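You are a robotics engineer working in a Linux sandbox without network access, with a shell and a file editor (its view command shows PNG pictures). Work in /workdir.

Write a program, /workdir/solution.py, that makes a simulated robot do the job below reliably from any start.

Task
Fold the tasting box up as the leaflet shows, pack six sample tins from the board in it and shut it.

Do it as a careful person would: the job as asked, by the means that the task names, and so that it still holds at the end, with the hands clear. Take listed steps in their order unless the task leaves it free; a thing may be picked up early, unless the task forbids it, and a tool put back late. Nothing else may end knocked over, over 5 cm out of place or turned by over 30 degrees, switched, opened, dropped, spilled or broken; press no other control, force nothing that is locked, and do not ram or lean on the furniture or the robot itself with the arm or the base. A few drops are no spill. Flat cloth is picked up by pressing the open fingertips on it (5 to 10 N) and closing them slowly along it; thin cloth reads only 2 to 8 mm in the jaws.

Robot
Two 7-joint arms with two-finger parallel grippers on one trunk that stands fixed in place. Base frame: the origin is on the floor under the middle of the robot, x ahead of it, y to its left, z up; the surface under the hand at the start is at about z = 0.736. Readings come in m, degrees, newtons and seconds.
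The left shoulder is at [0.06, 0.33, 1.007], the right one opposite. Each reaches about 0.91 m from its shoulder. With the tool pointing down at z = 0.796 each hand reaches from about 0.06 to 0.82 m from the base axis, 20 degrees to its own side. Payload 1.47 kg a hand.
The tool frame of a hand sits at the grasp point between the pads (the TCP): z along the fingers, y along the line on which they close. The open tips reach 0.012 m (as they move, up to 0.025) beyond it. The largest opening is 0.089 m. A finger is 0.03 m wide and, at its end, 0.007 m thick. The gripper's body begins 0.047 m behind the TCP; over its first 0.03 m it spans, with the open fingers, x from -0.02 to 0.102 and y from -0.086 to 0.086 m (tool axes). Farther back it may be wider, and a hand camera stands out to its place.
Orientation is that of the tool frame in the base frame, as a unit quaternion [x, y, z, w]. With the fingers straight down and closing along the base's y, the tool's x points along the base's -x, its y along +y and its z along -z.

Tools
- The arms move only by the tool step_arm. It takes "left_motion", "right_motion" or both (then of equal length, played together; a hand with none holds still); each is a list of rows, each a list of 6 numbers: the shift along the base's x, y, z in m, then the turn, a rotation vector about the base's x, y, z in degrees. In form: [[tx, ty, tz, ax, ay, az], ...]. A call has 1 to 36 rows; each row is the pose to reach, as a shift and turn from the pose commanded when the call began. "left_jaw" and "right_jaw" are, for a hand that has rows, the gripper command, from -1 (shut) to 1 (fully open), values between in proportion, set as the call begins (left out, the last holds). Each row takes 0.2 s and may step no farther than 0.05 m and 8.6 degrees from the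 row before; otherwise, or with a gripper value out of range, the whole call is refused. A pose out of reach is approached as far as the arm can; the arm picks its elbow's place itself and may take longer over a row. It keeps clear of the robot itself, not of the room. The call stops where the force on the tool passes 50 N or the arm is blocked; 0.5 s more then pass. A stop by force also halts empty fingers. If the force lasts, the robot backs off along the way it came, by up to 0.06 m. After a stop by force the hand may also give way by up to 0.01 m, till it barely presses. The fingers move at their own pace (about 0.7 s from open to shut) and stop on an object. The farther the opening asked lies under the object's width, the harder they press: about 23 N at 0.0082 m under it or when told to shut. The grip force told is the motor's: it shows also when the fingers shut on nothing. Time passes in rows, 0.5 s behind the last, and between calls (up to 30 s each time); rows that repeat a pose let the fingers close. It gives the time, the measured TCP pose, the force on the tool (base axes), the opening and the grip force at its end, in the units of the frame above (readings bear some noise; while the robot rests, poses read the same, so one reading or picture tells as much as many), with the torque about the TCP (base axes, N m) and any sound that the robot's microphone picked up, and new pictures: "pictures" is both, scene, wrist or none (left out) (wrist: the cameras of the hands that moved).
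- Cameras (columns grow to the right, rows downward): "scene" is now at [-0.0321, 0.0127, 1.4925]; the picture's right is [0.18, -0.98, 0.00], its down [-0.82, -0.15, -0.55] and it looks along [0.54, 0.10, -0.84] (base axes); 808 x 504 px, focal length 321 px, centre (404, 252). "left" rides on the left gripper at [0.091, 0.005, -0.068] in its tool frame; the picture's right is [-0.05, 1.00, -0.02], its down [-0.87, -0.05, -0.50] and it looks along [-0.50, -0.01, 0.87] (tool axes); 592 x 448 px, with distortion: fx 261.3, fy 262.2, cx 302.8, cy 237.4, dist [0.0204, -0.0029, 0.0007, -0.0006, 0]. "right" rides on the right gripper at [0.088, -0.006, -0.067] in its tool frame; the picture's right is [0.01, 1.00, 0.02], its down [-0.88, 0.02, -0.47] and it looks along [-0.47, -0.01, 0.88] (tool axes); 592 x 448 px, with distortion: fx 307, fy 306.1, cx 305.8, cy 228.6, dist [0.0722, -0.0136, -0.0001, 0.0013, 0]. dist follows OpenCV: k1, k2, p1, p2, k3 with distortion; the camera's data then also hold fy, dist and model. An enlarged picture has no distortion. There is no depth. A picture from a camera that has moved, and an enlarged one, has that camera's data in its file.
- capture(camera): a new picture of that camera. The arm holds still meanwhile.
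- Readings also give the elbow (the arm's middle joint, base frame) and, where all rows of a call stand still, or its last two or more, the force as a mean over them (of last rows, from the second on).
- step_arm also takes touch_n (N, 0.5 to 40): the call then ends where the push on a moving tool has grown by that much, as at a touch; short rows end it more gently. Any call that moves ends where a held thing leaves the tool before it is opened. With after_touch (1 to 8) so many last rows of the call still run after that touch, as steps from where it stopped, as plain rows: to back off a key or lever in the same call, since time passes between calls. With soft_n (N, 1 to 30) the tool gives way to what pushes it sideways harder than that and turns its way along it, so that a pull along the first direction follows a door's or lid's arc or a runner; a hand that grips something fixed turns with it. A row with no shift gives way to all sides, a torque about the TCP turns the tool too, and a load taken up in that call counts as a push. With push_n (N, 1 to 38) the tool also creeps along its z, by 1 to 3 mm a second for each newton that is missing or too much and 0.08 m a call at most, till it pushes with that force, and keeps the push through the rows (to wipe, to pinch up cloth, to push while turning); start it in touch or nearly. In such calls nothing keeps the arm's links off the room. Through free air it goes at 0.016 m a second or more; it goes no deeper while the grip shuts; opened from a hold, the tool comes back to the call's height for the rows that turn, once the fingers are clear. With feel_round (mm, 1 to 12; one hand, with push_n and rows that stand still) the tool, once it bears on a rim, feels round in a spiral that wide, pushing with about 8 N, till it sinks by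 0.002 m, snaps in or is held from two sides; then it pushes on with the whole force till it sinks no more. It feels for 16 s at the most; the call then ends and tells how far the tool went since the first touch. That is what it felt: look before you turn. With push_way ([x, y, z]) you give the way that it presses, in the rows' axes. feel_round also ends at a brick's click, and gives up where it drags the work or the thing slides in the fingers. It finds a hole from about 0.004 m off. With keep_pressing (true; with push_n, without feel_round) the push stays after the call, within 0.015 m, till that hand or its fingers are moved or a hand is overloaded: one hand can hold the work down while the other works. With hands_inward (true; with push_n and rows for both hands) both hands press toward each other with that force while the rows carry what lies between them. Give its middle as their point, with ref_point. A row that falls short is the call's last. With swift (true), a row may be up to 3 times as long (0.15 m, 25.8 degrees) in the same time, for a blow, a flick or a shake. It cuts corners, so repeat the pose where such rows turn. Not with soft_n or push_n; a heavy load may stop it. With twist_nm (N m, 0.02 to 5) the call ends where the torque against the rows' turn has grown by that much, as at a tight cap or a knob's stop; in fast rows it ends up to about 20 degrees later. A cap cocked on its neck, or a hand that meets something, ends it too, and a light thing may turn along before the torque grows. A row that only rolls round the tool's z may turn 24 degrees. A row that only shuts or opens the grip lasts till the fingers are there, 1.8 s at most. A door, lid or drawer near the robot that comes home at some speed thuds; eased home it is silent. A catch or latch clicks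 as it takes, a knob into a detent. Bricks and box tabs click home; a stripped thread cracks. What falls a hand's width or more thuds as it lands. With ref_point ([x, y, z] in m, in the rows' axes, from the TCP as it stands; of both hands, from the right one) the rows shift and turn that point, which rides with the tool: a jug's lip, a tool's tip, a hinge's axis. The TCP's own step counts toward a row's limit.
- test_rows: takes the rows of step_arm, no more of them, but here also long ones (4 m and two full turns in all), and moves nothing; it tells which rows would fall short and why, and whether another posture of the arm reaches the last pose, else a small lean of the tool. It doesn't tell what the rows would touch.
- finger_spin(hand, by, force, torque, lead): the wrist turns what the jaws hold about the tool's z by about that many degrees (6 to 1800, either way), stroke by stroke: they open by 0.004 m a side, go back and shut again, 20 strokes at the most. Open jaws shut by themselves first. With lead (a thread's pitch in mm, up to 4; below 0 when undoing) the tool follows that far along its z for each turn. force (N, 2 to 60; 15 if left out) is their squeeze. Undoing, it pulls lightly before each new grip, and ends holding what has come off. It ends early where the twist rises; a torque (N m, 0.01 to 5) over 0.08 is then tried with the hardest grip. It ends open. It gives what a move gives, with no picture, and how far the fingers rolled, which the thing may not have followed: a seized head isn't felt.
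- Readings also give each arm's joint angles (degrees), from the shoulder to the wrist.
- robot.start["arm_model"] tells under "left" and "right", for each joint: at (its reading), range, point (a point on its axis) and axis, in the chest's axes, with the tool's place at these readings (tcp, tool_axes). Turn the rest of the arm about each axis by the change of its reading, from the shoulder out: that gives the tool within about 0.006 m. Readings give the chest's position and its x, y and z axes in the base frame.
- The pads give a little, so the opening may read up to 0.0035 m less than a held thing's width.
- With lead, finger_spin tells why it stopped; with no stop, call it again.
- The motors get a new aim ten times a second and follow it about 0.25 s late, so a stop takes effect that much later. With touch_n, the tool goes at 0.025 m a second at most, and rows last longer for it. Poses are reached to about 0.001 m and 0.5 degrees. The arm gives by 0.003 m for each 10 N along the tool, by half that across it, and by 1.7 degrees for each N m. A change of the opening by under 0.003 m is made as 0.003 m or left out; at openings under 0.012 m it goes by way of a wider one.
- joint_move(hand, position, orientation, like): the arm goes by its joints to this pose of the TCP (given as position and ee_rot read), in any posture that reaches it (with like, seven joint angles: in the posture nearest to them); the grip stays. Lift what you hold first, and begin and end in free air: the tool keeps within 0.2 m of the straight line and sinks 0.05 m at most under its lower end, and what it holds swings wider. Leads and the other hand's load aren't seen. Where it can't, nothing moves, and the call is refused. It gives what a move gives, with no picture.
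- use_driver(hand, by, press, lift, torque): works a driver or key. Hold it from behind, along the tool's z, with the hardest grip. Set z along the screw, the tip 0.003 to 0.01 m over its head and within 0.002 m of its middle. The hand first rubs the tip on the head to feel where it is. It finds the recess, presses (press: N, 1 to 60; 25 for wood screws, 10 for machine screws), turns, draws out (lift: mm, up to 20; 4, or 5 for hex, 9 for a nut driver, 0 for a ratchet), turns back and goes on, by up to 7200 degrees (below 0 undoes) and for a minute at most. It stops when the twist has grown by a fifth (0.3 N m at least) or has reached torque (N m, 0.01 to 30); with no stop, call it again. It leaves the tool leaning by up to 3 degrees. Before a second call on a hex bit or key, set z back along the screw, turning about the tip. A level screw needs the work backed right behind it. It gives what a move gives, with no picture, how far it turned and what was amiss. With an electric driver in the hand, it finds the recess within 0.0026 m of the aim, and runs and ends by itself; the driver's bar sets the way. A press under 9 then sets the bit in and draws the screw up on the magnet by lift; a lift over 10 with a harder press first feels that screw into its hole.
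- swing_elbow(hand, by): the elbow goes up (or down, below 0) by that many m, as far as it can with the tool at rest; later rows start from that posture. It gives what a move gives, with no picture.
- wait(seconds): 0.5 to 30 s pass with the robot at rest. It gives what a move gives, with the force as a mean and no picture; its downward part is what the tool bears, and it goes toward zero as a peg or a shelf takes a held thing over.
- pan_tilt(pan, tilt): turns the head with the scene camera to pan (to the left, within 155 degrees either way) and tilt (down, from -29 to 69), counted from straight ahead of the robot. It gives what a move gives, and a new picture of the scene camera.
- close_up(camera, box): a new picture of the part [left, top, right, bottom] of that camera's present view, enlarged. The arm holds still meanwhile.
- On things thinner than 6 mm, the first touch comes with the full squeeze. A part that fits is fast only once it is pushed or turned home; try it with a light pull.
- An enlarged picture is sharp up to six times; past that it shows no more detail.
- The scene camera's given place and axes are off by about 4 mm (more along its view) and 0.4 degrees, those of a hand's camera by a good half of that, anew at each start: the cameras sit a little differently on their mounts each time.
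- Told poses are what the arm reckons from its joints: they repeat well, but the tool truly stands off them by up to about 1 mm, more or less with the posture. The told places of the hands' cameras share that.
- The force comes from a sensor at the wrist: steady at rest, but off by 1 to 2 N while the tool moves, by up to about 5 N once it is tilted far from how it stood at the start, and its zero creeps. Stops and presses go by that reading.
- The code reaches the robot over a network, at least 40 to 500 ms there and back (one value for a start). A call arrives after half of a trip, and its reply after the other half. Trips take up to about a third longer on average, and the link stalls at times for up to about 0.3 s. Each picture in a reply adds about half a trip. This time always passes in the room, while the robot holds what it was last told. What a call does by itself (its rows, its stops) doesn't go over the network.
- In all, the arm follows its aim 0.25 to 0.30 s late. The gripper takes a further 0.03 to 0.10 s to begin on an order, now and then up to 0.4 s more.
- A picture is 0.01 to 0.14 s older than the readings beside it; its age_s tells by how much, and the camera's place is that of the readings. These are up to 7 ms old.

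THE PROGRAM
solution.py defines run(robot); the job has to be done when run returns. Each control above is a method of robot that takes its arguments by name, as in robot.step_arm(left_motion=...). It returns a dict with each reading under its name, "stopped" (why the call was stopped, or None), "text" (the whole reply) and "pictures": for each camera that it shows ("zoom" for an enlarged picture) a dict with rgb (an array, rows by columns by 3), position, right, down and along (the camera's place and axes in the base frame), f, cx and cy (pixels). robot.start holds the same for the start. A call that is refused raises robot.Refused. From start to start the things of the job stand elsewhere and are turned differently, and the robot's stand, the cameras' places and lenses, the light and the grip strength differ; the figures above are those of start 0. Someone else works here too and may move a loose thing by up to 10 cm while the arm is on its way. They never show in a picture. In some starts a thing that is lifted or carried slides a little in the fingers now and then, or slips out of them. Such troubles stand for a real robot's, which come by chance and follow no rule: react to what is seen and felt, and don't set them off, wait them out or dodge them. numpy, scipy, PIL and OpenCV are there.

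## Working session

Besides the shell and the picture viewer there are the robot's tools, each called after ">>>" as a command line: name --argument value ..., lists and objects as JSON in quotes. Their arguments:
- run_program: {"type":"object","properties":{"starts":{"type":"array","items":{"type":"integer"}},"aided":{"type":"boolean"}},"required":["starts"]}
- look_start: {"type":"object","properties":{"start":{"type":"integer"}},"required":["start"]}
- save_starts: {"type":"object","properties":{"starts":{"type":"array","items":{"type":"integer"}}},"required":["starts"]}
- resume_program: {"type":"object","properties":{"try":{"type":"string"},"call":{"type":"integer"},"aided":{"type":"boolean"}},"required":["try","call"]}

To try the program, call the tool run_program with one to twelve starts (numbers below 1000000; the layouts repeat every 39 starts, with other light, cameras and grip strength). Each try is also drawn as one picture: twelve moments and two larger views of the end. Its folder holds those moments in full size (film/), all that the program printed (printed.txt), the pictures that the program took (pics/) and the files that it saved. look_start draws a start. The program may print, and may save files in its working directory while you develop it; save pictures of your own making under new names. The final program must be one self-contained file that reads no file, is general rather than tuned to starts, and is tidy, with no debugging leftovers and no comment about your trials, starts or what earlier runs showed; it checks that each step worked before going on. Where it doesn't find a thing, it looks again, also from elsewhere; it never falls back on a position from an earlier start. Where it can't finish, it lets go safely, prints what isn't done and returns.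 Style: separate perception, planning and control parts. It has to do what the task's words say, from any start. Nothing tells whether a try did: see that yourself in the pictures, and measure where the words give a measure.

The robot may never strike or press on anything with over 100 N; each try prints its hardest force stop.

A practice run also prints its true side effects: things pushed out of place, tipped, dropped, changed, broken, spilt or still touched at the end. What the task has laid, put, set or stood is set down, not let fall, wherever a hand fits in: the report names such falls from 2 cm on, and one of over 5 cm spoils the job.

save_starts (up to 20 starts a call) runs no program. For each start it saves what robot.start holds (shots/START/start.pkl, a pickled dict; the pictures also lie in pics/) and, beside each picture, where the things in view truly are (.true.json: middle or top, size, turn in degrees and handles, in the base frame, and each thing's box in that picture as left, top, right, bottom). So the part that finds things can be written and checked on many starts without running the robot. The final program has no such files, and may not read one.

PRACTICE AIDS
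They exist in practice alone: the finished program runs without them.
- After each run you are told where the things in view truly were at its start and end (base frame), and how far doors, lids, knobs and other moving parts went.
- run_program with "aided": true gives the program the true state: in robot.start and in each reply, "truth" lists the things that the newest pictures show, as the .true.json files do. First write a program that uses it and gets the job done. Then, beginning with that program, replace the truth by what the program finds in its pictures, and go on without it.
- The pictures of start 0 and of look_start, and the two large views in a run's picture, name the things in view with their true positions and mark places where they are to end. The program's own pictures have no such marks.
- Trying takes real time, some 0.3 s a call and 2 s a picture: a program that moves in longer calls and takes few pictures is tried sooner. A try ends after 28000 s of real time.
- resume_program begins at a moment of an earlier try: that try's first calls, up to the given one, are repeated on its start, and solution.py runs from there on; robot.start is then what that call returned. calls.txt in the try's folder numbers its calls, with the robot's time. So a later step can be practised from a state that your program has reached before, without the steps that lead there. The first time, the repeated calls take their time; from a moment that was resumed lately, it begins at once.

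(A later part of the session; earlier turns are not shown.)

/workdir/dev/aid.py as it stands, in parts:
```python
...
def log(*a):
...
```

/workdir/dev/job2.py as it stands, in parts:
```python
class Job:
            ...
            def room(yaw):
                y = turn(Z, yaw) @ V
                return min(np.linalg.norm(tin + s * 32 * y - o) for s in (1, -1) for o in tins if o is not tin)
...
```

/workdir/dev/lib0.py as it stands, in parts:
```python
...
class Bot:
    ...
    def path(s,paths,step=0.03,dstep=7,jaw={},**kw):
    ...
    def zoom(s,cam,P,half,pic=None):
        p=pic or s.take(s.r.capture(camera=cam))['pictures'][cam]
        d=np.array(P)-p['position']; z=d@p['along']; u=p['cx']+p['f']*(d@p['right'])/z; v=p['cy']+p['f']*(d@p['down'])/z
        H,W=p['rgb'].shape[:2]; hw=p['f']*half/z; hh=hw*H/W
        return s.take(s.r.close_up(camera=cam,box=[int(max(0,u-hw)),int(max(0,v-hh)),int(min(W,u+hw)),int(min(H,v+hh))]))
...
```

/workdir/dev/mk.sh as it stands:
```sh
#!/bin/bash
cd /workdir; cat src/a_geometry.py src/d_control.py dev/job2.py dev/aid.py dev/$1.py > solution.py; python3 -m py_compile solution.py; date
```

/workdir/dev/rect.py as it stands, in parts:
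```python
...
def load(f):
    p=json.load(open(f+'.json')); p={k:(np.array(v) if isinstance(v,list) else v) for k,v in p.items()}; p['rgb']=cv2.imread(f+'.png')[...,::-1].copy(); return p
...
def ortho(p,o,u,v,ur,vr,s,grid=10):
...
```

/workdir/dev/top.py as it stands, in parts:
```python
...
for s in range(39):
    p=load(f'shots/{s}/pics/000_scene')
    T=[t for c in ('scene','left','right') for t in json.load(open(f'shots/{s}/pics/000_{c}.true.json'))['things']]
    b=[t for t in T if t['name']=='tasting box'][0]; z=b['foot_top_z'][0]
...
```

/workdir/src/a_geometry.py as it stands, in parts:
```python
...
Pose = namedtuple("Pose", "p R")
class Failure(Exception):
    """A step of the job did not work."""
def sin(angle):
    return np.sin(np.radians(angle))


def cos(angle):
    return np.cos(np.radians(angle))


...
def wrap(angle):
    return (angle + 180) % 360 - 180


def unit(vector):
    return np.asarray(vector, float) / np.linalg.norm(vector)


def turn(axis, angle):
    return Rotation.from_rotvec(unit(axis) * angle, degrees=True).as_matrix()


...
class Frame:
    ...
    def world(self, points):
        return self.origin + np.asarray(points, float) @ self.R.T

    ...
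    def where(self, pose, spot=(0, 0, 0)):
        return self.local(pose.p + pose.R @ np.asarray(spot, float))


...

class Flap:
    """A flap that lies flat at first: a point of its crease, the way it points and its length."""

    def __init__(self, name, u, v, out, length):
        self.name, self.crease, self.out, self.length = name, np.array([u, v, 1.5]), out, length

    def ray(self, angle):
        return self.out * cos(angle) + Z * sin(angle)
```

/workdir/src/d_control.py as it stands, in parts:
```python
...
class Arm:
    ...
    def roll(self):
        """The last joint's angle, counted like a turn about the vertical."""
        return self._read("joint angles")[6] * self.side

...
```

```bash
cd /workdir && ls runs | tail -5; ls runs/043*; python3 - <<'E'
import json
d=json.load(open('shots/0/pics/000_scene.true.json'))
d=d if isinstance(d,list) else d['things']
seen=set()
for t in d:
    if t['name'] not in seen and (not t['name'].startswith('tasting box ') or 'lid' == t['name'][-3:]): print(t); seen.add(t['name'])
E
```

```text
039_start17
040_start17
041_start17
042_start17
043_start17
calls.txt
film
film.png
pics
printed.txt
solution.py
{'name': 'tasting box', 'centre': [0.488, 0.217, 0.738], 'size': [0.173, 0.138, 0.003], 'yaw': -104.0, 'tilt': 0, 'foot_top_z': [0.736, 0.739], 'box': [327, 214, 403, 270]}
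{'name': 'sample tin', 'centre': [0.476, -0.179, 0.757], 'size': [0.035, 0.035, 0.021], 'yaw': -33.0, 'tilt': 0, 'foot_top_z': [0.746, 0.768], 'box': [499, 255, 514, 269]}
{'name': 'board', 'centre': [0.478, -0.122, 0.741], 'size': [0.157, 0.231, 0.01], 'yaw': -93.0, 'tilt': 0, 'foot_top_z': [0.736, 0.746], 'box': [449, 223, 515, 305]}
```

```bash
cd /workdir && cat > dev/boards.py <<'E'
import sys,json,cv2,numpy as np
sys.path.insert(0,'dev'); from rect import *
ims=[]
for s in range(39):
    p=load(f'shots/{s}/pics/000_scene')
    T=[t for c in ('scene','left','right') for t in json.load(open(f'shots/{s}/pics/000_{c}.true.json'))['things']]
    c=np.mean([t['centre'] for t in T if t['name']=='sample tin'],0)
    im=ortho(p,c,np.array([0,-1,0]),np.array([-1,0,0]),(-150,150),(-170,170),0.5,0)
    cv2.putText(im,str(s),(3,14),0,0.5,(0,0,255),2); ims.append(cv2.copyMakeBorder(im,0,2,0,2,0))
ims+=[ims[0]*0]
cv2.imwrite('view/b.png',np.vstack([np.hstack(ims[i:i+10]) for i in range(0,40,10)]))
E
python3 dev/boards.py; python3 dev/top.py
```

```text
(no output)
```

View /workdir/view/b.png

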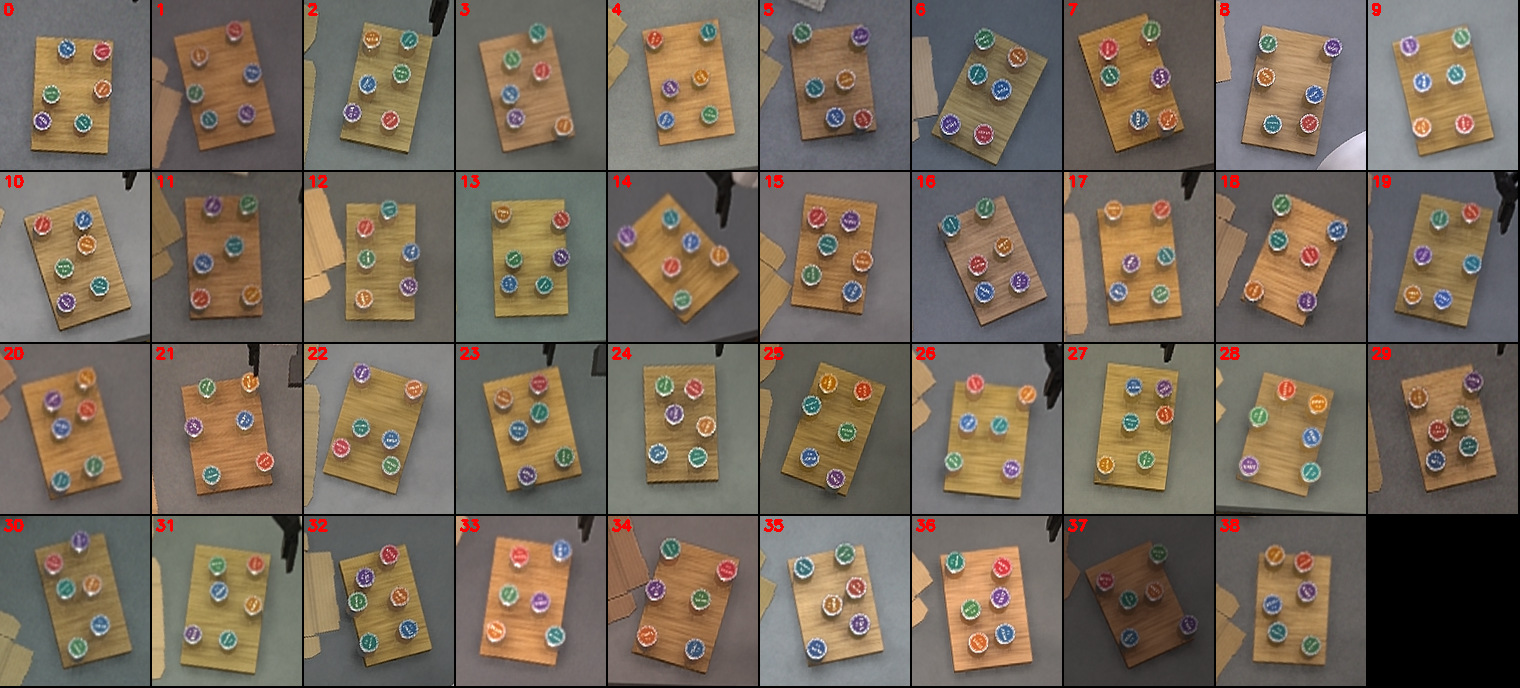

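View /workdir/view/a.png

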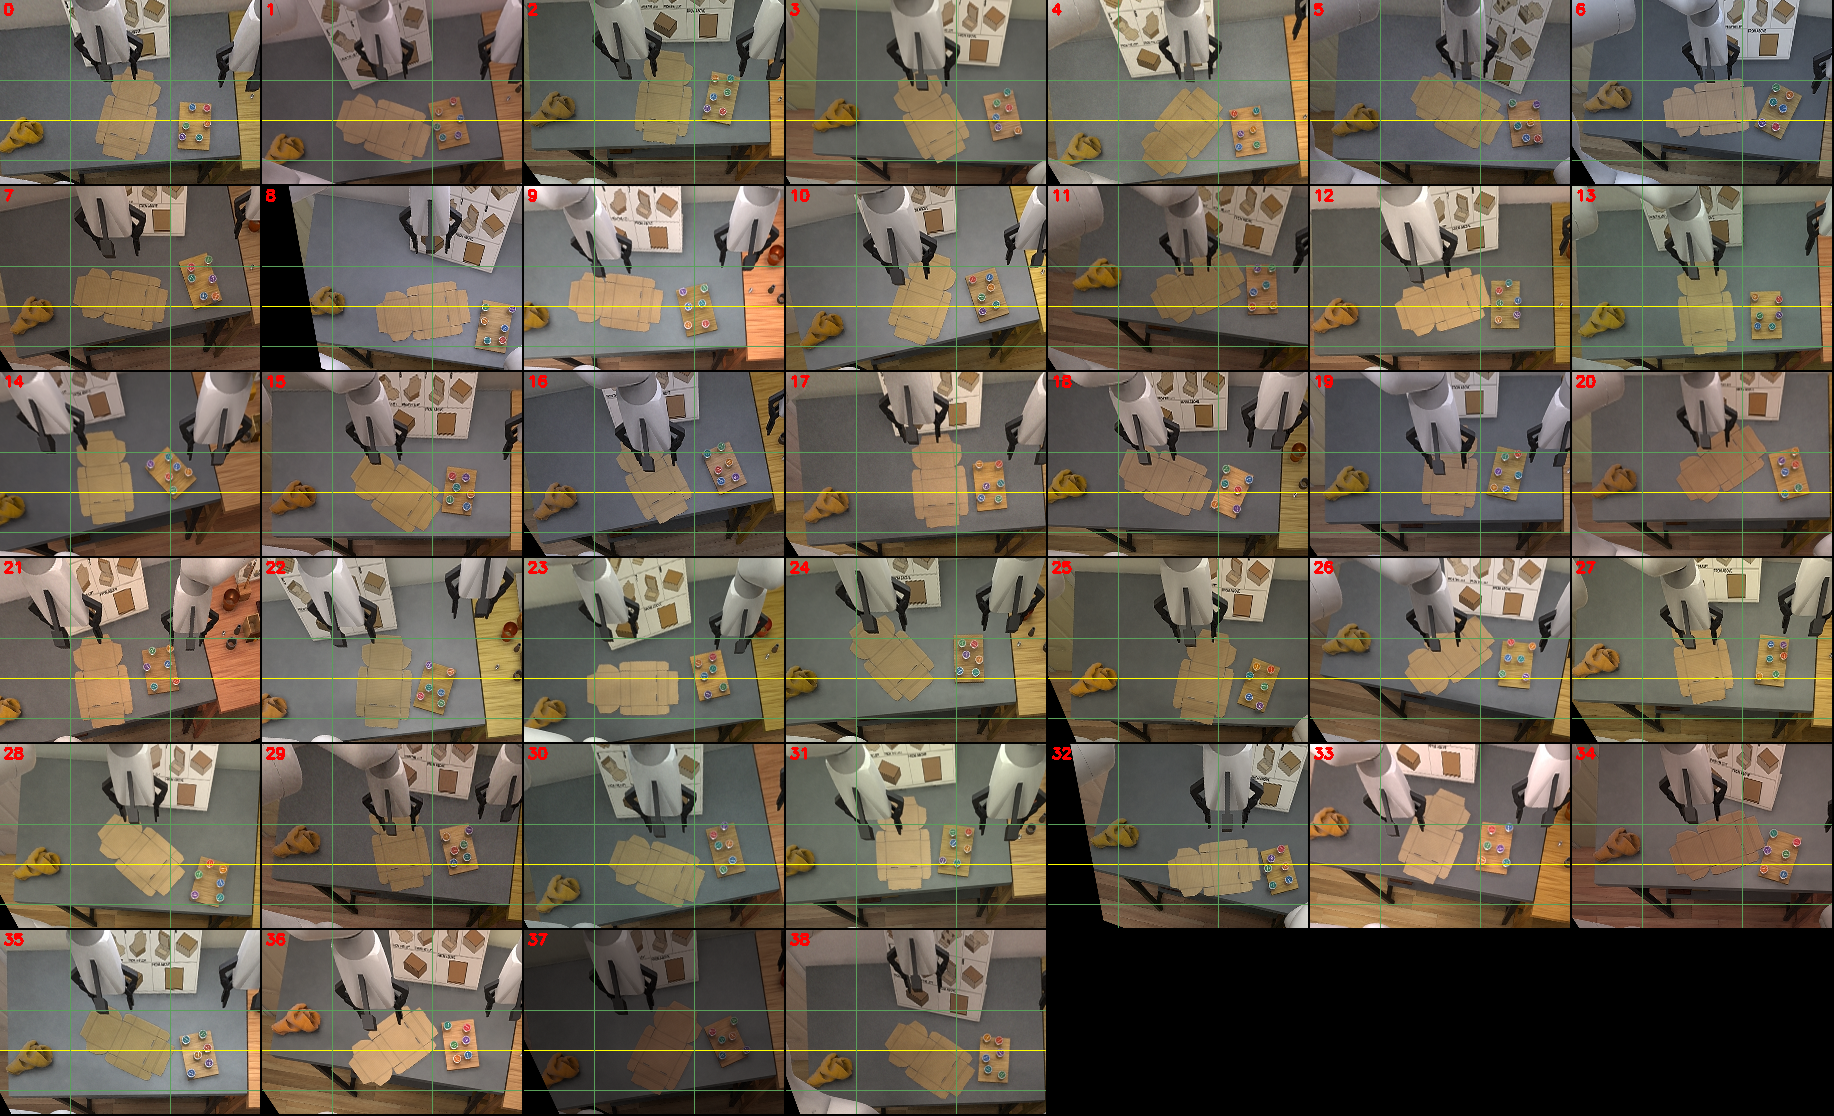

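```bash
cd /workdir && cp src/a_geometry.py dev/a_old.py && sed -i 's#src/a_geometry.py src/d_control.py#dev/a_old.py dev/d_old.py#' dev/mk.sh && cp src/d_control.py dev/d_old.py && python3 - <<'E'
s=open('src/a_geometry.py').read()
s=s.replace('''def turn(axis, angle):
    return Rotation.from_rotvec(unit(axis) * angle, degrees=True).as_matrix()
''','''def rotation(vector):
    return cv2.Rodrigues(np.radians(np.asarray(vector, float)))[0]


def turn(axis, angle):
    return rotation(unit(axis) * angle)
''')
s=s[:s.index('class Flap:')]
s+='''class Flap:
    """A flap that lies flat at first: a point of its crease, the way it points and its length."""

    def __init__(self, u, v, out, length):
        self.crease, self.out, self.length = np.array([u, v, CARD / 2]), out, length

    def ray(self, angle):
        return self.out * cos(angle) + Z * sin(angle)


CARD = 3.0
Panel = namedtuple("Panel", "parent axis outline")


def cut_blank():
    """The panels of the flat blank, parents first. Each outline begins on the panel's crease."""
    def across(*half):
        return [*half, *[(u, -v) for u, v in reversed(half)]]

    panels = {
        "floor": (None, U, across((-69, 86.5), (69, 86.5))),
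        "front wall": ("floor", -U, across((-69, 87.5), (-117.3, 87.5))),
        "rim": ("front wall", -U, across((-117.3, 85), (-123.6, 85))),
        "inner wall": ("rim", -U, across((-123.6, 84), (-168.5, 80.5))),
        "back wall": ("floor", U, across((69, 87.5), (117.3, 87.5))),
        "lid": ("back wall", U, across((117.3, 81.5), (245, 81.5))),
        "tuck": ("lid", U, across((245, 77), (286, 65.5))),
    }
    for side, sign in (("left", 1), ("right", -1)):
        pieces = {
            "side": ("floor", sign * V, [(-65.5, 86.5), (-65.5, 134.7), (65.5, 134.7), (65.5, 86.5)]),
            "front ear": (f"{side} side", -U, [(-65.5, 89), (-65.5, 132.5), (-104, 132.5), (-124.7, 122), (-124.7, 89)]),
            "back ear": (f"{side} side", U, [(65.5, 89), (65.5, 132.5), (102.5, 132.5), (122, 122), (122, 89)]),
            "tab": ("inner wall", -U, [(-168.5, 32), (-172, 33), (-172, 62), (-168.5, 63)]),
            "wing": ("lid", sign * V, [(123.5, 81.5), (136, 110), (167, 121.7), (224, 121.7), (238.5, 81.5)]),
        }
        for name, (parent, out, outline) in pieces.items():
            panels[f"{side} {name}"] = (parent, out, [(u, sign * v) for u, v in outline])
    return {name: Panel(parent, np.cross(out, Z), np.array([(u, v, CARD / 2) for u, v in outline]))
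            for name, (parent, out, outline) in panels.items()}


PANELS = cut_blank()


class Box(Frame):
    """Where the box is, and how far each panel is folded against its parent."""

    def __init__(self, origin, yaw, folds=None):
        super().__init__(origin, yaw)
        self.folds = {**dict.fromkeys(PANELS, 0.0), **(folds or {})}

    def folded(self, folds):
        return Box(self.origin, self.yaw, {**self.folds, **folds})

    def moved(self, x, y, yaw):
        return Box(self.origin + (x, y, 0), self.yaw + yaw, self.folds)

    def panel_poses(self):
        """For each panel, the motion that takes it from the flat blank to its place in the room."""
        poses = {None: Pose(self.origin, self.R)}
        for name, panel in PANELS.items():
            parent, crease = poses[panel.parent], panel.outline[0]
            R = parent.R @ rotation(panel.axis * self.folds[name])
            poses[name] = Pose(parent.p + (parent.R - R) @ crease, R)
        return [poses[name] for name in PANELS]

    def slabs(self):
        """The corners of each panel, on both of its faces."""
        return [p + np.vstack([panel.outline - Z * CARD / 2, panel.outline + Z * CARD / 2]) @ R.T
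                for panel, (p, R) in zip(PANELS.values(), self.panel_poses())]


'''
open('src/a_geometry.py','w').write(s)
E
ls runs/*/pics/*zoom.png | awk -F/ '{print $2}' | uniq -c | tr '\n' ';'; cat runs/043_start17/pics/*zoom.json | head -c 900; python3 - <<'E'
import pickle
d=pickle.load(open('/workdir/shots/0/start.pkl','rb')); print([k for k in d]); print({k:(v if k!='rgb' else v.shape) for k,v in d['pictures']['left'].items()})
E
```

```text
      8 004_start2;     15 005_start2;      3 006_start2;      2 007_start2;      2 008_start2;      2 010_start2;      3 011_start2;      3 012_start2;      1 014_start2;      4 015_start2;      4 016_start2;      2 017_start2;      2 019_start2;      5 020_start2;      1 021_start2;      3 022_start2;      3 023_start2;      5 024_start2;      1 025_start13;      1 025_start22;      3 028_start17;      3 029_start17;      3 030_start17;      3 031_start17;      4 032_start17;      4 033_start17;      2 034_start17;      2 035_start17;      2 036_start17;      2 037_start17;      4 038_start17;      4 039_start17;      2 040_start17;      3 041_start17;      4 042_start17;      4 043_start17;{"position": [-0.0274, -0.0009, 1.4973], "right": [-0.0121, -0.9999, 0.0], "down": [-0.7975, 0.0097, -0.6033], "along": [0.6032, -0.0073, -0.7975], "f": 2378.5, "cx": 654.1, "cy": 187.9, "age_s": 0.029}{"position": [-0.0274, -0.0009, 1.4973], "right": [-0.0121, -0.9999, 0.0], "down": [-0.7975, 0.0097, -0.6033], "along": [0.6032, -0.0073, -0.7975], "f": 2378.5, "cx": 654.1, "cy": 187.9, "age_s": 0.031}{"position": [-0.0271, -0.0009, 1.4973], "right": [-0.0121, -0.9999, 0.0], "down": [-0.7976, 0.0097, -0.6031], "along": [0.603, -0.0073, -0.7977], "f": 2378.5, "cx": 654.1, "cy": 187.9, "age_s": 0.022}{"position": [-0.0271, -0.0009, 1.4973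], "right": [-0.0121, -0.9999, 0.0], "down": [-0.7976, 0.0097, -0.6031], "along": [0.603, -0.0073, -0.7977], "f": 2378.5, "cx": 654.1, "cy": 187.9, "age_s": 0.031}['stopped', 'text', 'clock', 'left_position', 'left_ee_rot', 'left_ft_force', 'left_wrist_torque', 'left_finger_gap', 'left_gripper_force', 'left_joint angles', 'left_elbow', 'right_position', 'right_ee_rot', 'right_ft_force', 'right_wrist_torque', 'right_finger_gap', 'right_gripper_force', 'right_joint angles', 'right_elbow', 'chest position', 'chest axes', 'head pan, tilt', 'pictures', 'arm_model']
{'position': array([0.344 , 0.1641, 1.1169]), 'right': array([0.0456, 0.9988, 0.0173]), 'down': array([ 0.8674, -0.0481,  0.4954]), 'along': array([ 0.4957, -0.0076, -0.8684]), 'f': 261.3, 'cx': 302.8, 'cy': 237.4, 'fy': 262.2, 'dist': array([ 0.0204, -0.0029,  0.0007, -0.0006,  0.    ]), 'model': 'radial', 'age_s': 0.027, 'rgb': (448, 592, 3)}
```

```bash
cd /workdir && cat > src/b_perception.py <<'E'
# ======================================================================================
# Perception
# ======================================================================================

def lookup(image, places):
    """The image's values at (column, row) places, NaN outside of it."""
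    flat = places.reshape(len(places), -1, 2).astype(np.float32)
    values = cv2.remap(image.astype(np.float32), flat, None, cv2.INTER_LINEAR, borderValue=np.nan)
    return values.reshape(places.shape[:-1])


def shadow(points, eye, level):
    """Where the rays from the eye through the points meet a level plane."""
    rays = points - eye
    return eye[:2] + rays[..., :2] * (level - eye[2]) / np.minimum(rays[..., 2:], -1e-3)


class Grid:
    """A rectangle of the table, cut into square cells."""

    def __init__(self, low, high, cell):
        self.low, self.cell = np.array(low, float), cell
        self.points = np.stack(np.meshgrid(*[np.arange(a, b, cell) for a, b in zip(low, high)]), -1)

    def at(self, image, points):
        return lookup(image, (points[..., :2] - self.low) / self.cell)

    def cover(self, shapes):
        """Marks the cells under the convex hulls of the given sets of points."""
        mask = np.zeros(self.points.shape[:2], np.uint8)
        for points in shapes:
            places = np.clip((points[:, :2] - self.low) / self.cell, -2e4, 2e4) * 16
            cv2.fillConvexPoly(mask, cv2.convexHull(places.round().astype(np.int32)), 1, shift=4)
        return mask


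TABLE = Grid((120, -520), (1080, 960), 4)


class View:
    """A picture and its camera. mount is the camera's error of place and turn, in its own axes."""

    def __init__(self, picture, mount, hiders=()):
        self.picture, self.mount, self.hiders = picture, mount, hiders
        red, green, blue = np.log(cv2.GaussianBlur(picture["rgb"].astype(np.float32), (0, 0), 0.8) + 4).transpose(2, 0, 1)
        self.warmth, self.light, self.white = red - blue, green, np.minimum(np.minimum(red, green), blue)

    def camera(self, mount=None):
        mount = self.mount if mount is None else mount
        R = np.column_stack([self.picture[axis] for axis in ("right", "down", "along")])
        return Pose(np.array(self.picture["position"]) * 1000 + R @ mount[:3], R @ rotation(mount[3:]))

    def project(self, points):
        lens, (eye, R) = self.picture, self.camera()
        x, y, depth = np.moveaxis((points - eye) @ R, -1, 0)
        x, y = (np.clip(a / np.maximum(depth, 1), -1.6, 1.6) for a in (x, y))
        k1, k2, p1, p2, k3 = np.zeros(5) if lens.get("dist") is None else lens["dist"]
        r = x * x + y * y
        radial = 1 + r * (k1 + r * (k2 + r * k3))
        x, y = x * radial + 2 * p1 * x * y + p2 * (r + 2 * x * x), y * radial + 2 * p2 * x * y + p1 * (r + 2 * y * y)
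        return np.stack([lens["cx"] + lens["f"] * x, lens["cy"] + (lens.get("fy") or lens["f"]) * y], -1) - 0.5

    def at(self, image, points, level):
        """The image's values at (x, y) points of a level plane."""
        return lookup(image, self.project(np.insert(points.astype(float), 2, level, -1)))

    def cover(self, grid, solids, level):
        """Marks the cells that lie behind the given solids."""
        eye = self.camera().p
        return grid.cover([shadow(points, eye, level) for points in solids])


class Outline:
    """What a picture tells of the box: brown card against the grey table, seen on the table's plane."""

    def __init__(self, view, grid, level, table=None):
        self.view, self.grid, self.level, self.eye = view, grid, level, view.camera().p
        warmth = view.at(view.warmth, grid.points, level)
        self.seen = np.isfinite(warmth) & (view.cover(grid, view.hiders, level) == 0)
        if table is not None:
            self.seen &= (TABLE.at(table.room, grid.points) > 3) & (TABLE.at(table.inside, grid.points) > 0)
        values = warmth[self.seen]
        if values.size < 500:
            raise Failure("the box is out of sight")
        self.grey, self.brown = np.percentile(values, (15, 95))
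        for _ in range(4):
            middle = (self.grey + self.brown) / 2
            self.grey, self.brown = np.median(values[values <= middle]), np.median(values[values >= middle])
        self.card = np.where(self.seen, np.clip(6 * self.brownness(warmth) - 2.7, -1, 1), 0).astype(np.float32)

    def brownness(self, warmth):
        return (warmth - self.grey) / max(self.brown - self.grey, 0.15)

    def cover(self, box):
        return self.view.cover(self.grid, box.slabs(), self.level)

    def score(self, box):
        """The area of card that this box would explain, less the bare table that it would hide."""
        return float(self.card[self.cover(box) > 0].sum()) * self.grid.cell ** 2

    def search(self, box):
        """The best place and turn anywhere on the grid for a box that is folded like this one."""
        half, best = 320, (-np.inf, box)
        patch = Grid(box.origin[:2] - half, box.origin[:2] + half + 1, self.grid.cell)
        card = np.pad(self.card, half // self.grid.cell)
        for yaw in range(-120, 240, 4):
            shape = self.view.cover(patch, Box(box.origin, yaw, box.folds).slabs(), self.level)
            fringe = cv2.dilate(shape, np.ones((11, 11))) - shape
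            pattern = (shape / shape.sum() - 0.7 * fringe / fringe.sum()).astype(np.float32)
            _, score, _, (column, row) = cv2.minMaxLoc(cv2.matchTemplate(card, pattern, cv2.TM_CCORR))
            if score > best[0]:
                best = score, Box([*self.grid.points[row, column], self.level], yaw, box.folds)
        return best[1]

    def edges(self, box, reach):
        """Points of the box's outline, and where the picture has an edge within reach of each."""
        panel, spots = EDGE_PANELS, EDGE_SPOTS
        low, high, ahead, middle = (shadow(place(box, panel, spots[:, k]), self.eye, self.level) for k in range(4))
        along = (ahead - high) / (np.linalg.norm(ahead - high, axis=1, keepdims=True) + 1e-9)
        normal = along[:, ::-1] * (1, -1)
        normal *= np.sign(((low + high - 2 * middle) * normal).sum(1, keepdims=True))
        upper = ((high - low) * normal).sum(1, keepdims=True) > 0
        point, spots = np.where(upper, high, low), np.where(upper, spots[:, 1], spots[:, 0])

        def probe(image, offsets):
            return self.grid.at(image, point[:, None] + normal[:, None] * np.array(offsets)[:, None])

        keep = (probe(self.cover(box), (2.5, 5, 8)) < 0.5).all(1) & (probe(self.seen, (-5, 0, 5)) > 0.5).all(1)
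        if keep.sum() < 20:
            raise Failure("too little of the box is in sight")
        panel, spots, point, normal, along = (a[keep] for a in (panel, spots, point, normal, along))
        step = 0.25
        offsets = np.arange(-reach - 3, reach + 3.1, step)
        line = point[:, None] + normal[:, None] * offsets[:, None]
        profile = np.mean([self.view.at(self.view.warmth, line + k * along[:, None], self.level) for k in (-1.5, 0, 1.5)], 0)
        fall = -ndimage.gaussian_filter1d(self.brownness(profile), 1 / step, order=1, mode="nearest") / step
        fall = np.where(np.abs(offsets) <= reach, np.nan_to_num(fall), 0)
        peak = np.maximum(fall - 0.7 * fall.max(1, keepdims=True), 0) * (np.abs(offsets - offsets[fall.argmax(1), None]) < 2)
        found = point + normal * (peak @ offsets / (peak.sum(1) + 1e-9))[:, None]
        rays = (np.insert(found, 2, self.level, 1) - self.eye) @ self.view.camera().R
        return Edges(self.view, panel, spots, normal, rays, fall.max(1) > 0.11)

    def fit(self, box):
        """The box adjusted to the picture's edges, and the share of its outline that then agrees."""
        bent = [name for name, angle in box.folds.items() if angle]
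        doubt = np.array([15, 15, 6] + [6] * len(bent))

        def varied(change):
            return box.moved(*change[:3]).folded({name: box.folds[name] + c for name, c in zip(bent, change[3:])})

        change = np.zeros(len(doubt))
        for reach in (12, 6, 3):
            edges = self.edges(varied(change), reach)
            change = least_squares(lambda c: [softened(edges.misses(varied(c)), reach / 5), 2 * c / doubt], change)
        return varied(change), np.mean(edges.found & (np.abs(edges.misses(varied(change))) < 2.5))


class Edges(namedtuple("Edges", "view panel spots normal rays found")):
    """Spots of the box's panels, each with the ray on which a camera saw the edge there."""

    def misses(self, box, mount=None):
        (eye, R), level = self.view.camera(mount), box.origin[2]
        miss = shadow(eye + self.rays @ R.T, eye, level) - shadow(place(box, self.panel, self.spots), eye, level)
        return (miss * self.normal).sum(1) * self.found


def edge_samples():
    """Spots along all panel edges: on the lower face, on the upper one, a step ahead, and the panel's middle."""
    panels, spots = [], []
    for index, (_, _, outline) in enumerate(PANELS.values()):
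        for a, b in zip(outline, np.roll(outline, -1, 0)):
            count = int(np.linalg.norm(b - a) / 6)
            for k in range(count):
                spot, half = a + (b - a) * (k + 0.5) / count, Z * CARD / 2
                panels.append(index)
                spots.append([spot - half, spot + half, spot + half + unit(b - a), outline.mean(0)])
    return np.array(panels), np.array(spots)


EDGE_PANELS, EDGE_SPOTS = edge_samples()


def place(box, panel, spots):
    """Where spots of the flat blank, each on its panel, are in the room."""
    p, R = (np.array(part)[panel] for part in zip(*box.panel_poses()))
    return p + np.einsum("nij,nj->ni", R, spots)


def softened(misses, scale):
    """Misses as they count in a fit: those far beyond the scale hardly pull."""
    return np.sign(misses) * scale * np.sqrt(np.log1p((misses / scale) ** 2))


def least_squares(misses, guess):
    """The values near the guess for which the arrays that misses gives are smallest."""
    for _ in range(8):
        now = np.concatenate(misses(guess))
        slopes = [(np.concatenate(misses(guess + step)) - now) / 0.01 for step in 0.01 * np.eye(len(guess))]
        step = np.linalg.lstsq(np.transpose(slopes), now, rcond=None)[0]
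        guess = guess - 0.7 * step
        if np.abs(step).max() < 0.05:
            break
    return guess


E
cat > dev/p1.py <<'E'
import sys,json,pickle,time
exec(open('src/a_geometry.py').read()+open('src/b_perception.py').read())
def hiders(st):
    out=[]
    for n in('left','right'):
        p=np.array(st[n+'_position'])*1000; R=Rotation.from_quat(st[n+'_ee_rot']).as_matrix(); gap=st[n+'_finger_gap']*1000
        blk=lambda xs,y,zs:np.array([(x,b,z) for x in xs for b in(-y,y) for z in zs])
        parts=[np.vstack([blk((-21,21),gap/2+19,(-20,30)),blk((-24,24),58+0.41*gap,(-25,-50))]),blk((-64,45),72,(-45,-160)),blk((40,122),35,(-50,-130)),blk((-95,95),80,(-160,-310))]
        out+=[p+a@R.T for a in parts]
    return out
def truth(s,name):
    for c in('scene','left','right'):
        for t in json.load(open(f'shots/{s}/pics/000_{c}.true.json'))['things']:
            if t['name']==name: return t
if __name__=='__main__':
  for s in range(40):
    st=pickle.load(open(f'shots/{s}/start.pkl','rb')); t=truth(s,'tasting box'); z=t['foot_top_z'][0]*1000
    t0=time.process_time()
    v=View(st['pictures']['scene'],np.zeros(6),hiders(st)); o=Outline(v,TABLE,z); b=o.search(Box((500,150,z),0)); t1=time.process_time()
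    o2=Outline(v,Grid(b.origin[:2]-330,b.origin[:2]+330,1.5),z); b2,q=o2.fit(b)
    e=lambda b:np.round([*(b.origin[:2]-np.array(t['centre'][:2])*1000),wrap(b.yaw-t['yaw']-90)],1)
    print(s,'%.2f %.2f | %.2f %.2f'%(o.grey,o.brown,o2.grey,o2.brown),e(b),e(b2),'%.2f'%q,'%.1fs %.1fs'%(t1-t0,time.process_time()-t1))
E
python3 dev/p1.py
```

```text
0 -0.02 0.53 | -0.03 0.49 [-12.  -1.  -2.] [-12.9   1.1  -0.3] 0.07 0.2s 0.1s
1 0.07 0.67 | 0.06 0.49 [6. 9. 0.] [ 3.8 10.9 -0.1] 0.03 0.2s 0.0s
2 -0.00 0.47 | -0.02 0.46 [ 4. -7. -1.] [ 4.7 -5.1 -0.4] 0.47 0.2s 0.0s
3 0.06 0.52 | 0.05 0.52 [-5.  1.  0.] [-8.1 -0.8 -1.9] 0.03 0.2s 0.0s
4 0.06 0.63 | 0.05 0.59 [ 7. -2.  0.] [ 6.3 -2.3  0.4] 0.41 0.2s 0.0s
5 -0.05 0.52 | -0.08 0.45 [ 4. -3. -2.] [ 4. -3. -2.] 0.00 0.2s 0.0s
6 -0.17 0.25 | -0.19 0.25 [-12.   2.  -1.] [-10.5   1.4   0.4] 0.67 0.2s 0.0s
7 0.16 0.62 | 0.15 0.63 [4. 0. 0.] [ 2.3 -1.1 -0.4] 0.40 0.2s 0.0s
8 -0.07 0.47 | -0.08 0.47 [-4. -3.  1.] [-4.7 -0.1 -0.8] 0.53 0.2s 0.0s
9 -0.02 0.66 | -0.04 0.50 [-1.  9.  1.] [-1.  9.  1.] 0.00 0.2s 0.0s
10 0.04 0.73 | 0.01 0.57 [-9.  1. -2.] [-8.9  1.6 -0.4] 0.17 0.2s 0.0s
11 0.12 0.60 | 0.10 0.62 [1. 4. 0.] [0.3 4.2 0.2] 0.01 0.2s 0.0s
12 0.12 0.68 | 0.11 0.61 [ -4. -10.   0.] [ -5.3 -10.4  -0.3] 0.03 0.2s 0.0s
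13 -0.02 0.65 | -0.04 0.49 [0. 0. 1.] [-0.9 -1.8 -0.3] 0.10 0.2s 0.0s
14 0.03 0.75 | 0.01 0.58 [-6.  6.  2.] [-6.  6.  2.] 0.00 0.2s 0.0s
15 0.06 0.63 | 0.04 0.65 [ 3. -3.  1.] [ 2.4 -2.6  0.9] 0.01 0.2s 0.0s
16 -0.09 0.36 | 0.27 0.88 [-217. -545.   68.] [-211.4 -547.8   72. ] 0.12 0.2s 0.0s
17 0.10 0.71 | 0.09 0.55 [-1. -4. -1.] [-4.7 -2.2  0. ] 0.17 0.2s 0.0s
18 0.07 0.65 | 0.06 0.48 [-1. -8.  0.] [-2.8 -8.1 -0.2] 0.01 0.2s 0.0s
19 -0.08 0.38 | -0.07 0.58 [-281. -522.  105.] [-274.3 -521.2  101. ] 0.05 0.2s 0.0s
20 0.11 0.61 | 0.08 0.62 [-3.  1. -1.] [-3.  1. -1.] 0.00 0.2s 0.0s
21 0.16 0.77 | 0.16 0.64 [ 0. -6. -1.] [-1.2 -7.2 -0.4] 0.39 0.2s 0.0s
22 0.02 0.67 | 0.01 0.44 [5. 8. 0.] [ 4.9  4.9 -0.4] 0.49 0.2s 0.0s
23 0.01 0.74 | -0.01 0.48 [-3. -6.  1.] [-2.6 -5.8  1. ] 0.00 0.2s 0.0s
24 0.06 0.62 | 0.05 0.52 [7. 6. 1.] [7. 6. 1.] 0.00 0.2s 0.0s
25 0.12 0.63 | 0.11 0.61 [0. 9. 1.] [-0.8  6.7  0.6] 0.39 0.2s 0.0s
26 0.01 0.57 | -0.01 0.54 [-1. -2.  1.] [-6.  -4.8  0.2] 0.07 0.2s 0.0s
27 0.15 0.82 | 0.13 0.73 [ 0. -1.  2.] [ 1.3 -1.5  0.3] 0.23 0.2s 0.0s
28 0.09 0.72 | 0.08 0.55 [-9.  3. -1.] [-10.8   3.9  -0.2] 0.37 0.2s 0.0s
29 0.13 0.60 | 0.11 0.60 [  3. -12.   1.] [  4.6 -10.2   0.1] 0.17 0.2s 0.0s
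30 -0.04 0.53 | -0.07 0.42 [ 9. -1. -1.] [ 7.1 -0.7 -0.2] 0.08 0.2s 0.0s
31 0.06 0.48 | 0.05 0.45 [-10.  -4.  -2.] [-10.   -3.2   0.3] 0.21 0.2s 0.0s
32 -0.01 0.49 | -0.02 0.46 [-7. -6.  0.] [-5.  -7.5  0.6] 0.38 0.2s 0.0s
33 0.11 0.71 | 0.10 0.49 [ 5.  4. -1.] [ 5.  4. -1.] 0.00 0.2s 0.0s
34 0.17 0.64 | 0.16 0.61 [-6.  3. -1.] [-5.9  6.1  0.2] 0.17 0.2s 0.0s
35 -0.03 0.50 | -0.05 0.49 [ 1. -1. -1.] [-0.6 -0.8 -0.5] 0.10 0.2s 0.0s
36 0.09 0.64 | 0.09 0.55 [-4.  2.  2.] [-7.7  0.9  0.3] 0.39 0.2s 0.0s
37 0.07 0.63 | 0.06 0.56 [ -4. -10.  -2.] [-3.5 -8.9 -0.5] 0.37 0.2s 0.0s
38 0.09 0.60 | 0.08 0.60 [-5. -3.  0.] [-3.9 -1.9  0.2] 0.07 0.2s 0.0s
39 0.08 1.18 | 0.08 1.36 [-164. -617.    2.] [-1.632e+02 -6.244e+02  2.000e-01] 0.04 0.2s 0.0s
```

```bash
cd /workdir && cat > dev/p2.py <<'E'
import sys; sys.path.insert(0,'dev')
from p1 import *
from rect import load
import glob
np.set_printoptions(suppress=True,precision=2,linewidth=200)
ims=[]
for f in ['shots/23/pics/000_scene','shots/23/pics/000_left','shots/37/pics/000_left',glob.glob('runs/025_start13/pics/*zoom.png')[0][:-4],glob.glob('runs/025_start22/pics/*zoom.png')[0][:-4],glob.glob('runs/036_start17/pics/*zoom.png')[0][:-4]]:
    p=load(f); v=View(p,np.zeros(6))
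    w=np.clip((v.warmth+0.2)*220,0,255).astype(np.uint8)
    ims.append(np.vstack([cv2.resize(p['rgb'][...,::-1],(520,340)),cv2.resize(cv2.cvtColor(w,cv2.COLOR_GRAY2BGR),(520,340))]))
cv2.imwrite('view/a.png',np.vstack([np.hstack(ims[:3]),np.hstack(ims[3:])]))
for s in (23,6):
  t=truth(s,'tasting box'); z=t['foot_top_z'][0]*1000; b=Box([t['centre'][0]*1000,t['centre'][1]*1000,z],t['yaw']+90)
  for c in('scene','left'):
    p=load(f'shots/{s}/pics/000_{c}'); v=View(p,np.zeros(6)); q=v.project(b.world([0,-134.7,3])).round().astype(int)
    col=p['rgb'][q[1]-9:q[1]+10,q[0]-1:q[0]+2].mean(1); print(s,c,'G',col[:,1].round(),'\n  R-B',(col[:,0]-col[:,2]).round())
E
python3 dev/p2.py
```

```text
23 scene G [ 99.  98.  99.  99. 100. 100.  99.  98. 100. 106. 139. 158. 159. 158. 160. 159. 159. 159. 159.] 
  R-B [-3. -3. -2. -3. -3. -3. -2. -1.  3. 17. 40. 59. 68. 70. 71. 71. 72. 72. 73.]
23 left G [162. 163. 164. 166. 165. 163. 164. 164. 158. 135. 112. 103. 104. 106. 109. 108. 109. 108. 107.] 
  R-B [62. 63. 64. 64. 63. 64. 63. 59. 51. 33. 14.  1. -3. -5. -6. -6. -5. -4. -4.]
6 scene G [ 85.  84.  86.  84.  83.  83.  83.  83.  82.  86.  85.  82.  80. 109. 127. 125. 125. 125. 126.] 
  R-B [-19. -19. -20. -19. -20. -20. -20. -19. -19. -19. -20. -18. -10.   7.  22.  29.  30.  29.  30.]
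6 left G [162. 163. 162. 161. 162. 162. 164. 163. 161. 147. 126. 111. 108. 109. 108. 110. 109. 108. 108.] 
  R-B [62. 62. 62. 61. 62. 63. 62. 60. 53. 40. 23.  8. -3. -7. -8. -8. -7. -6. -8.]
```

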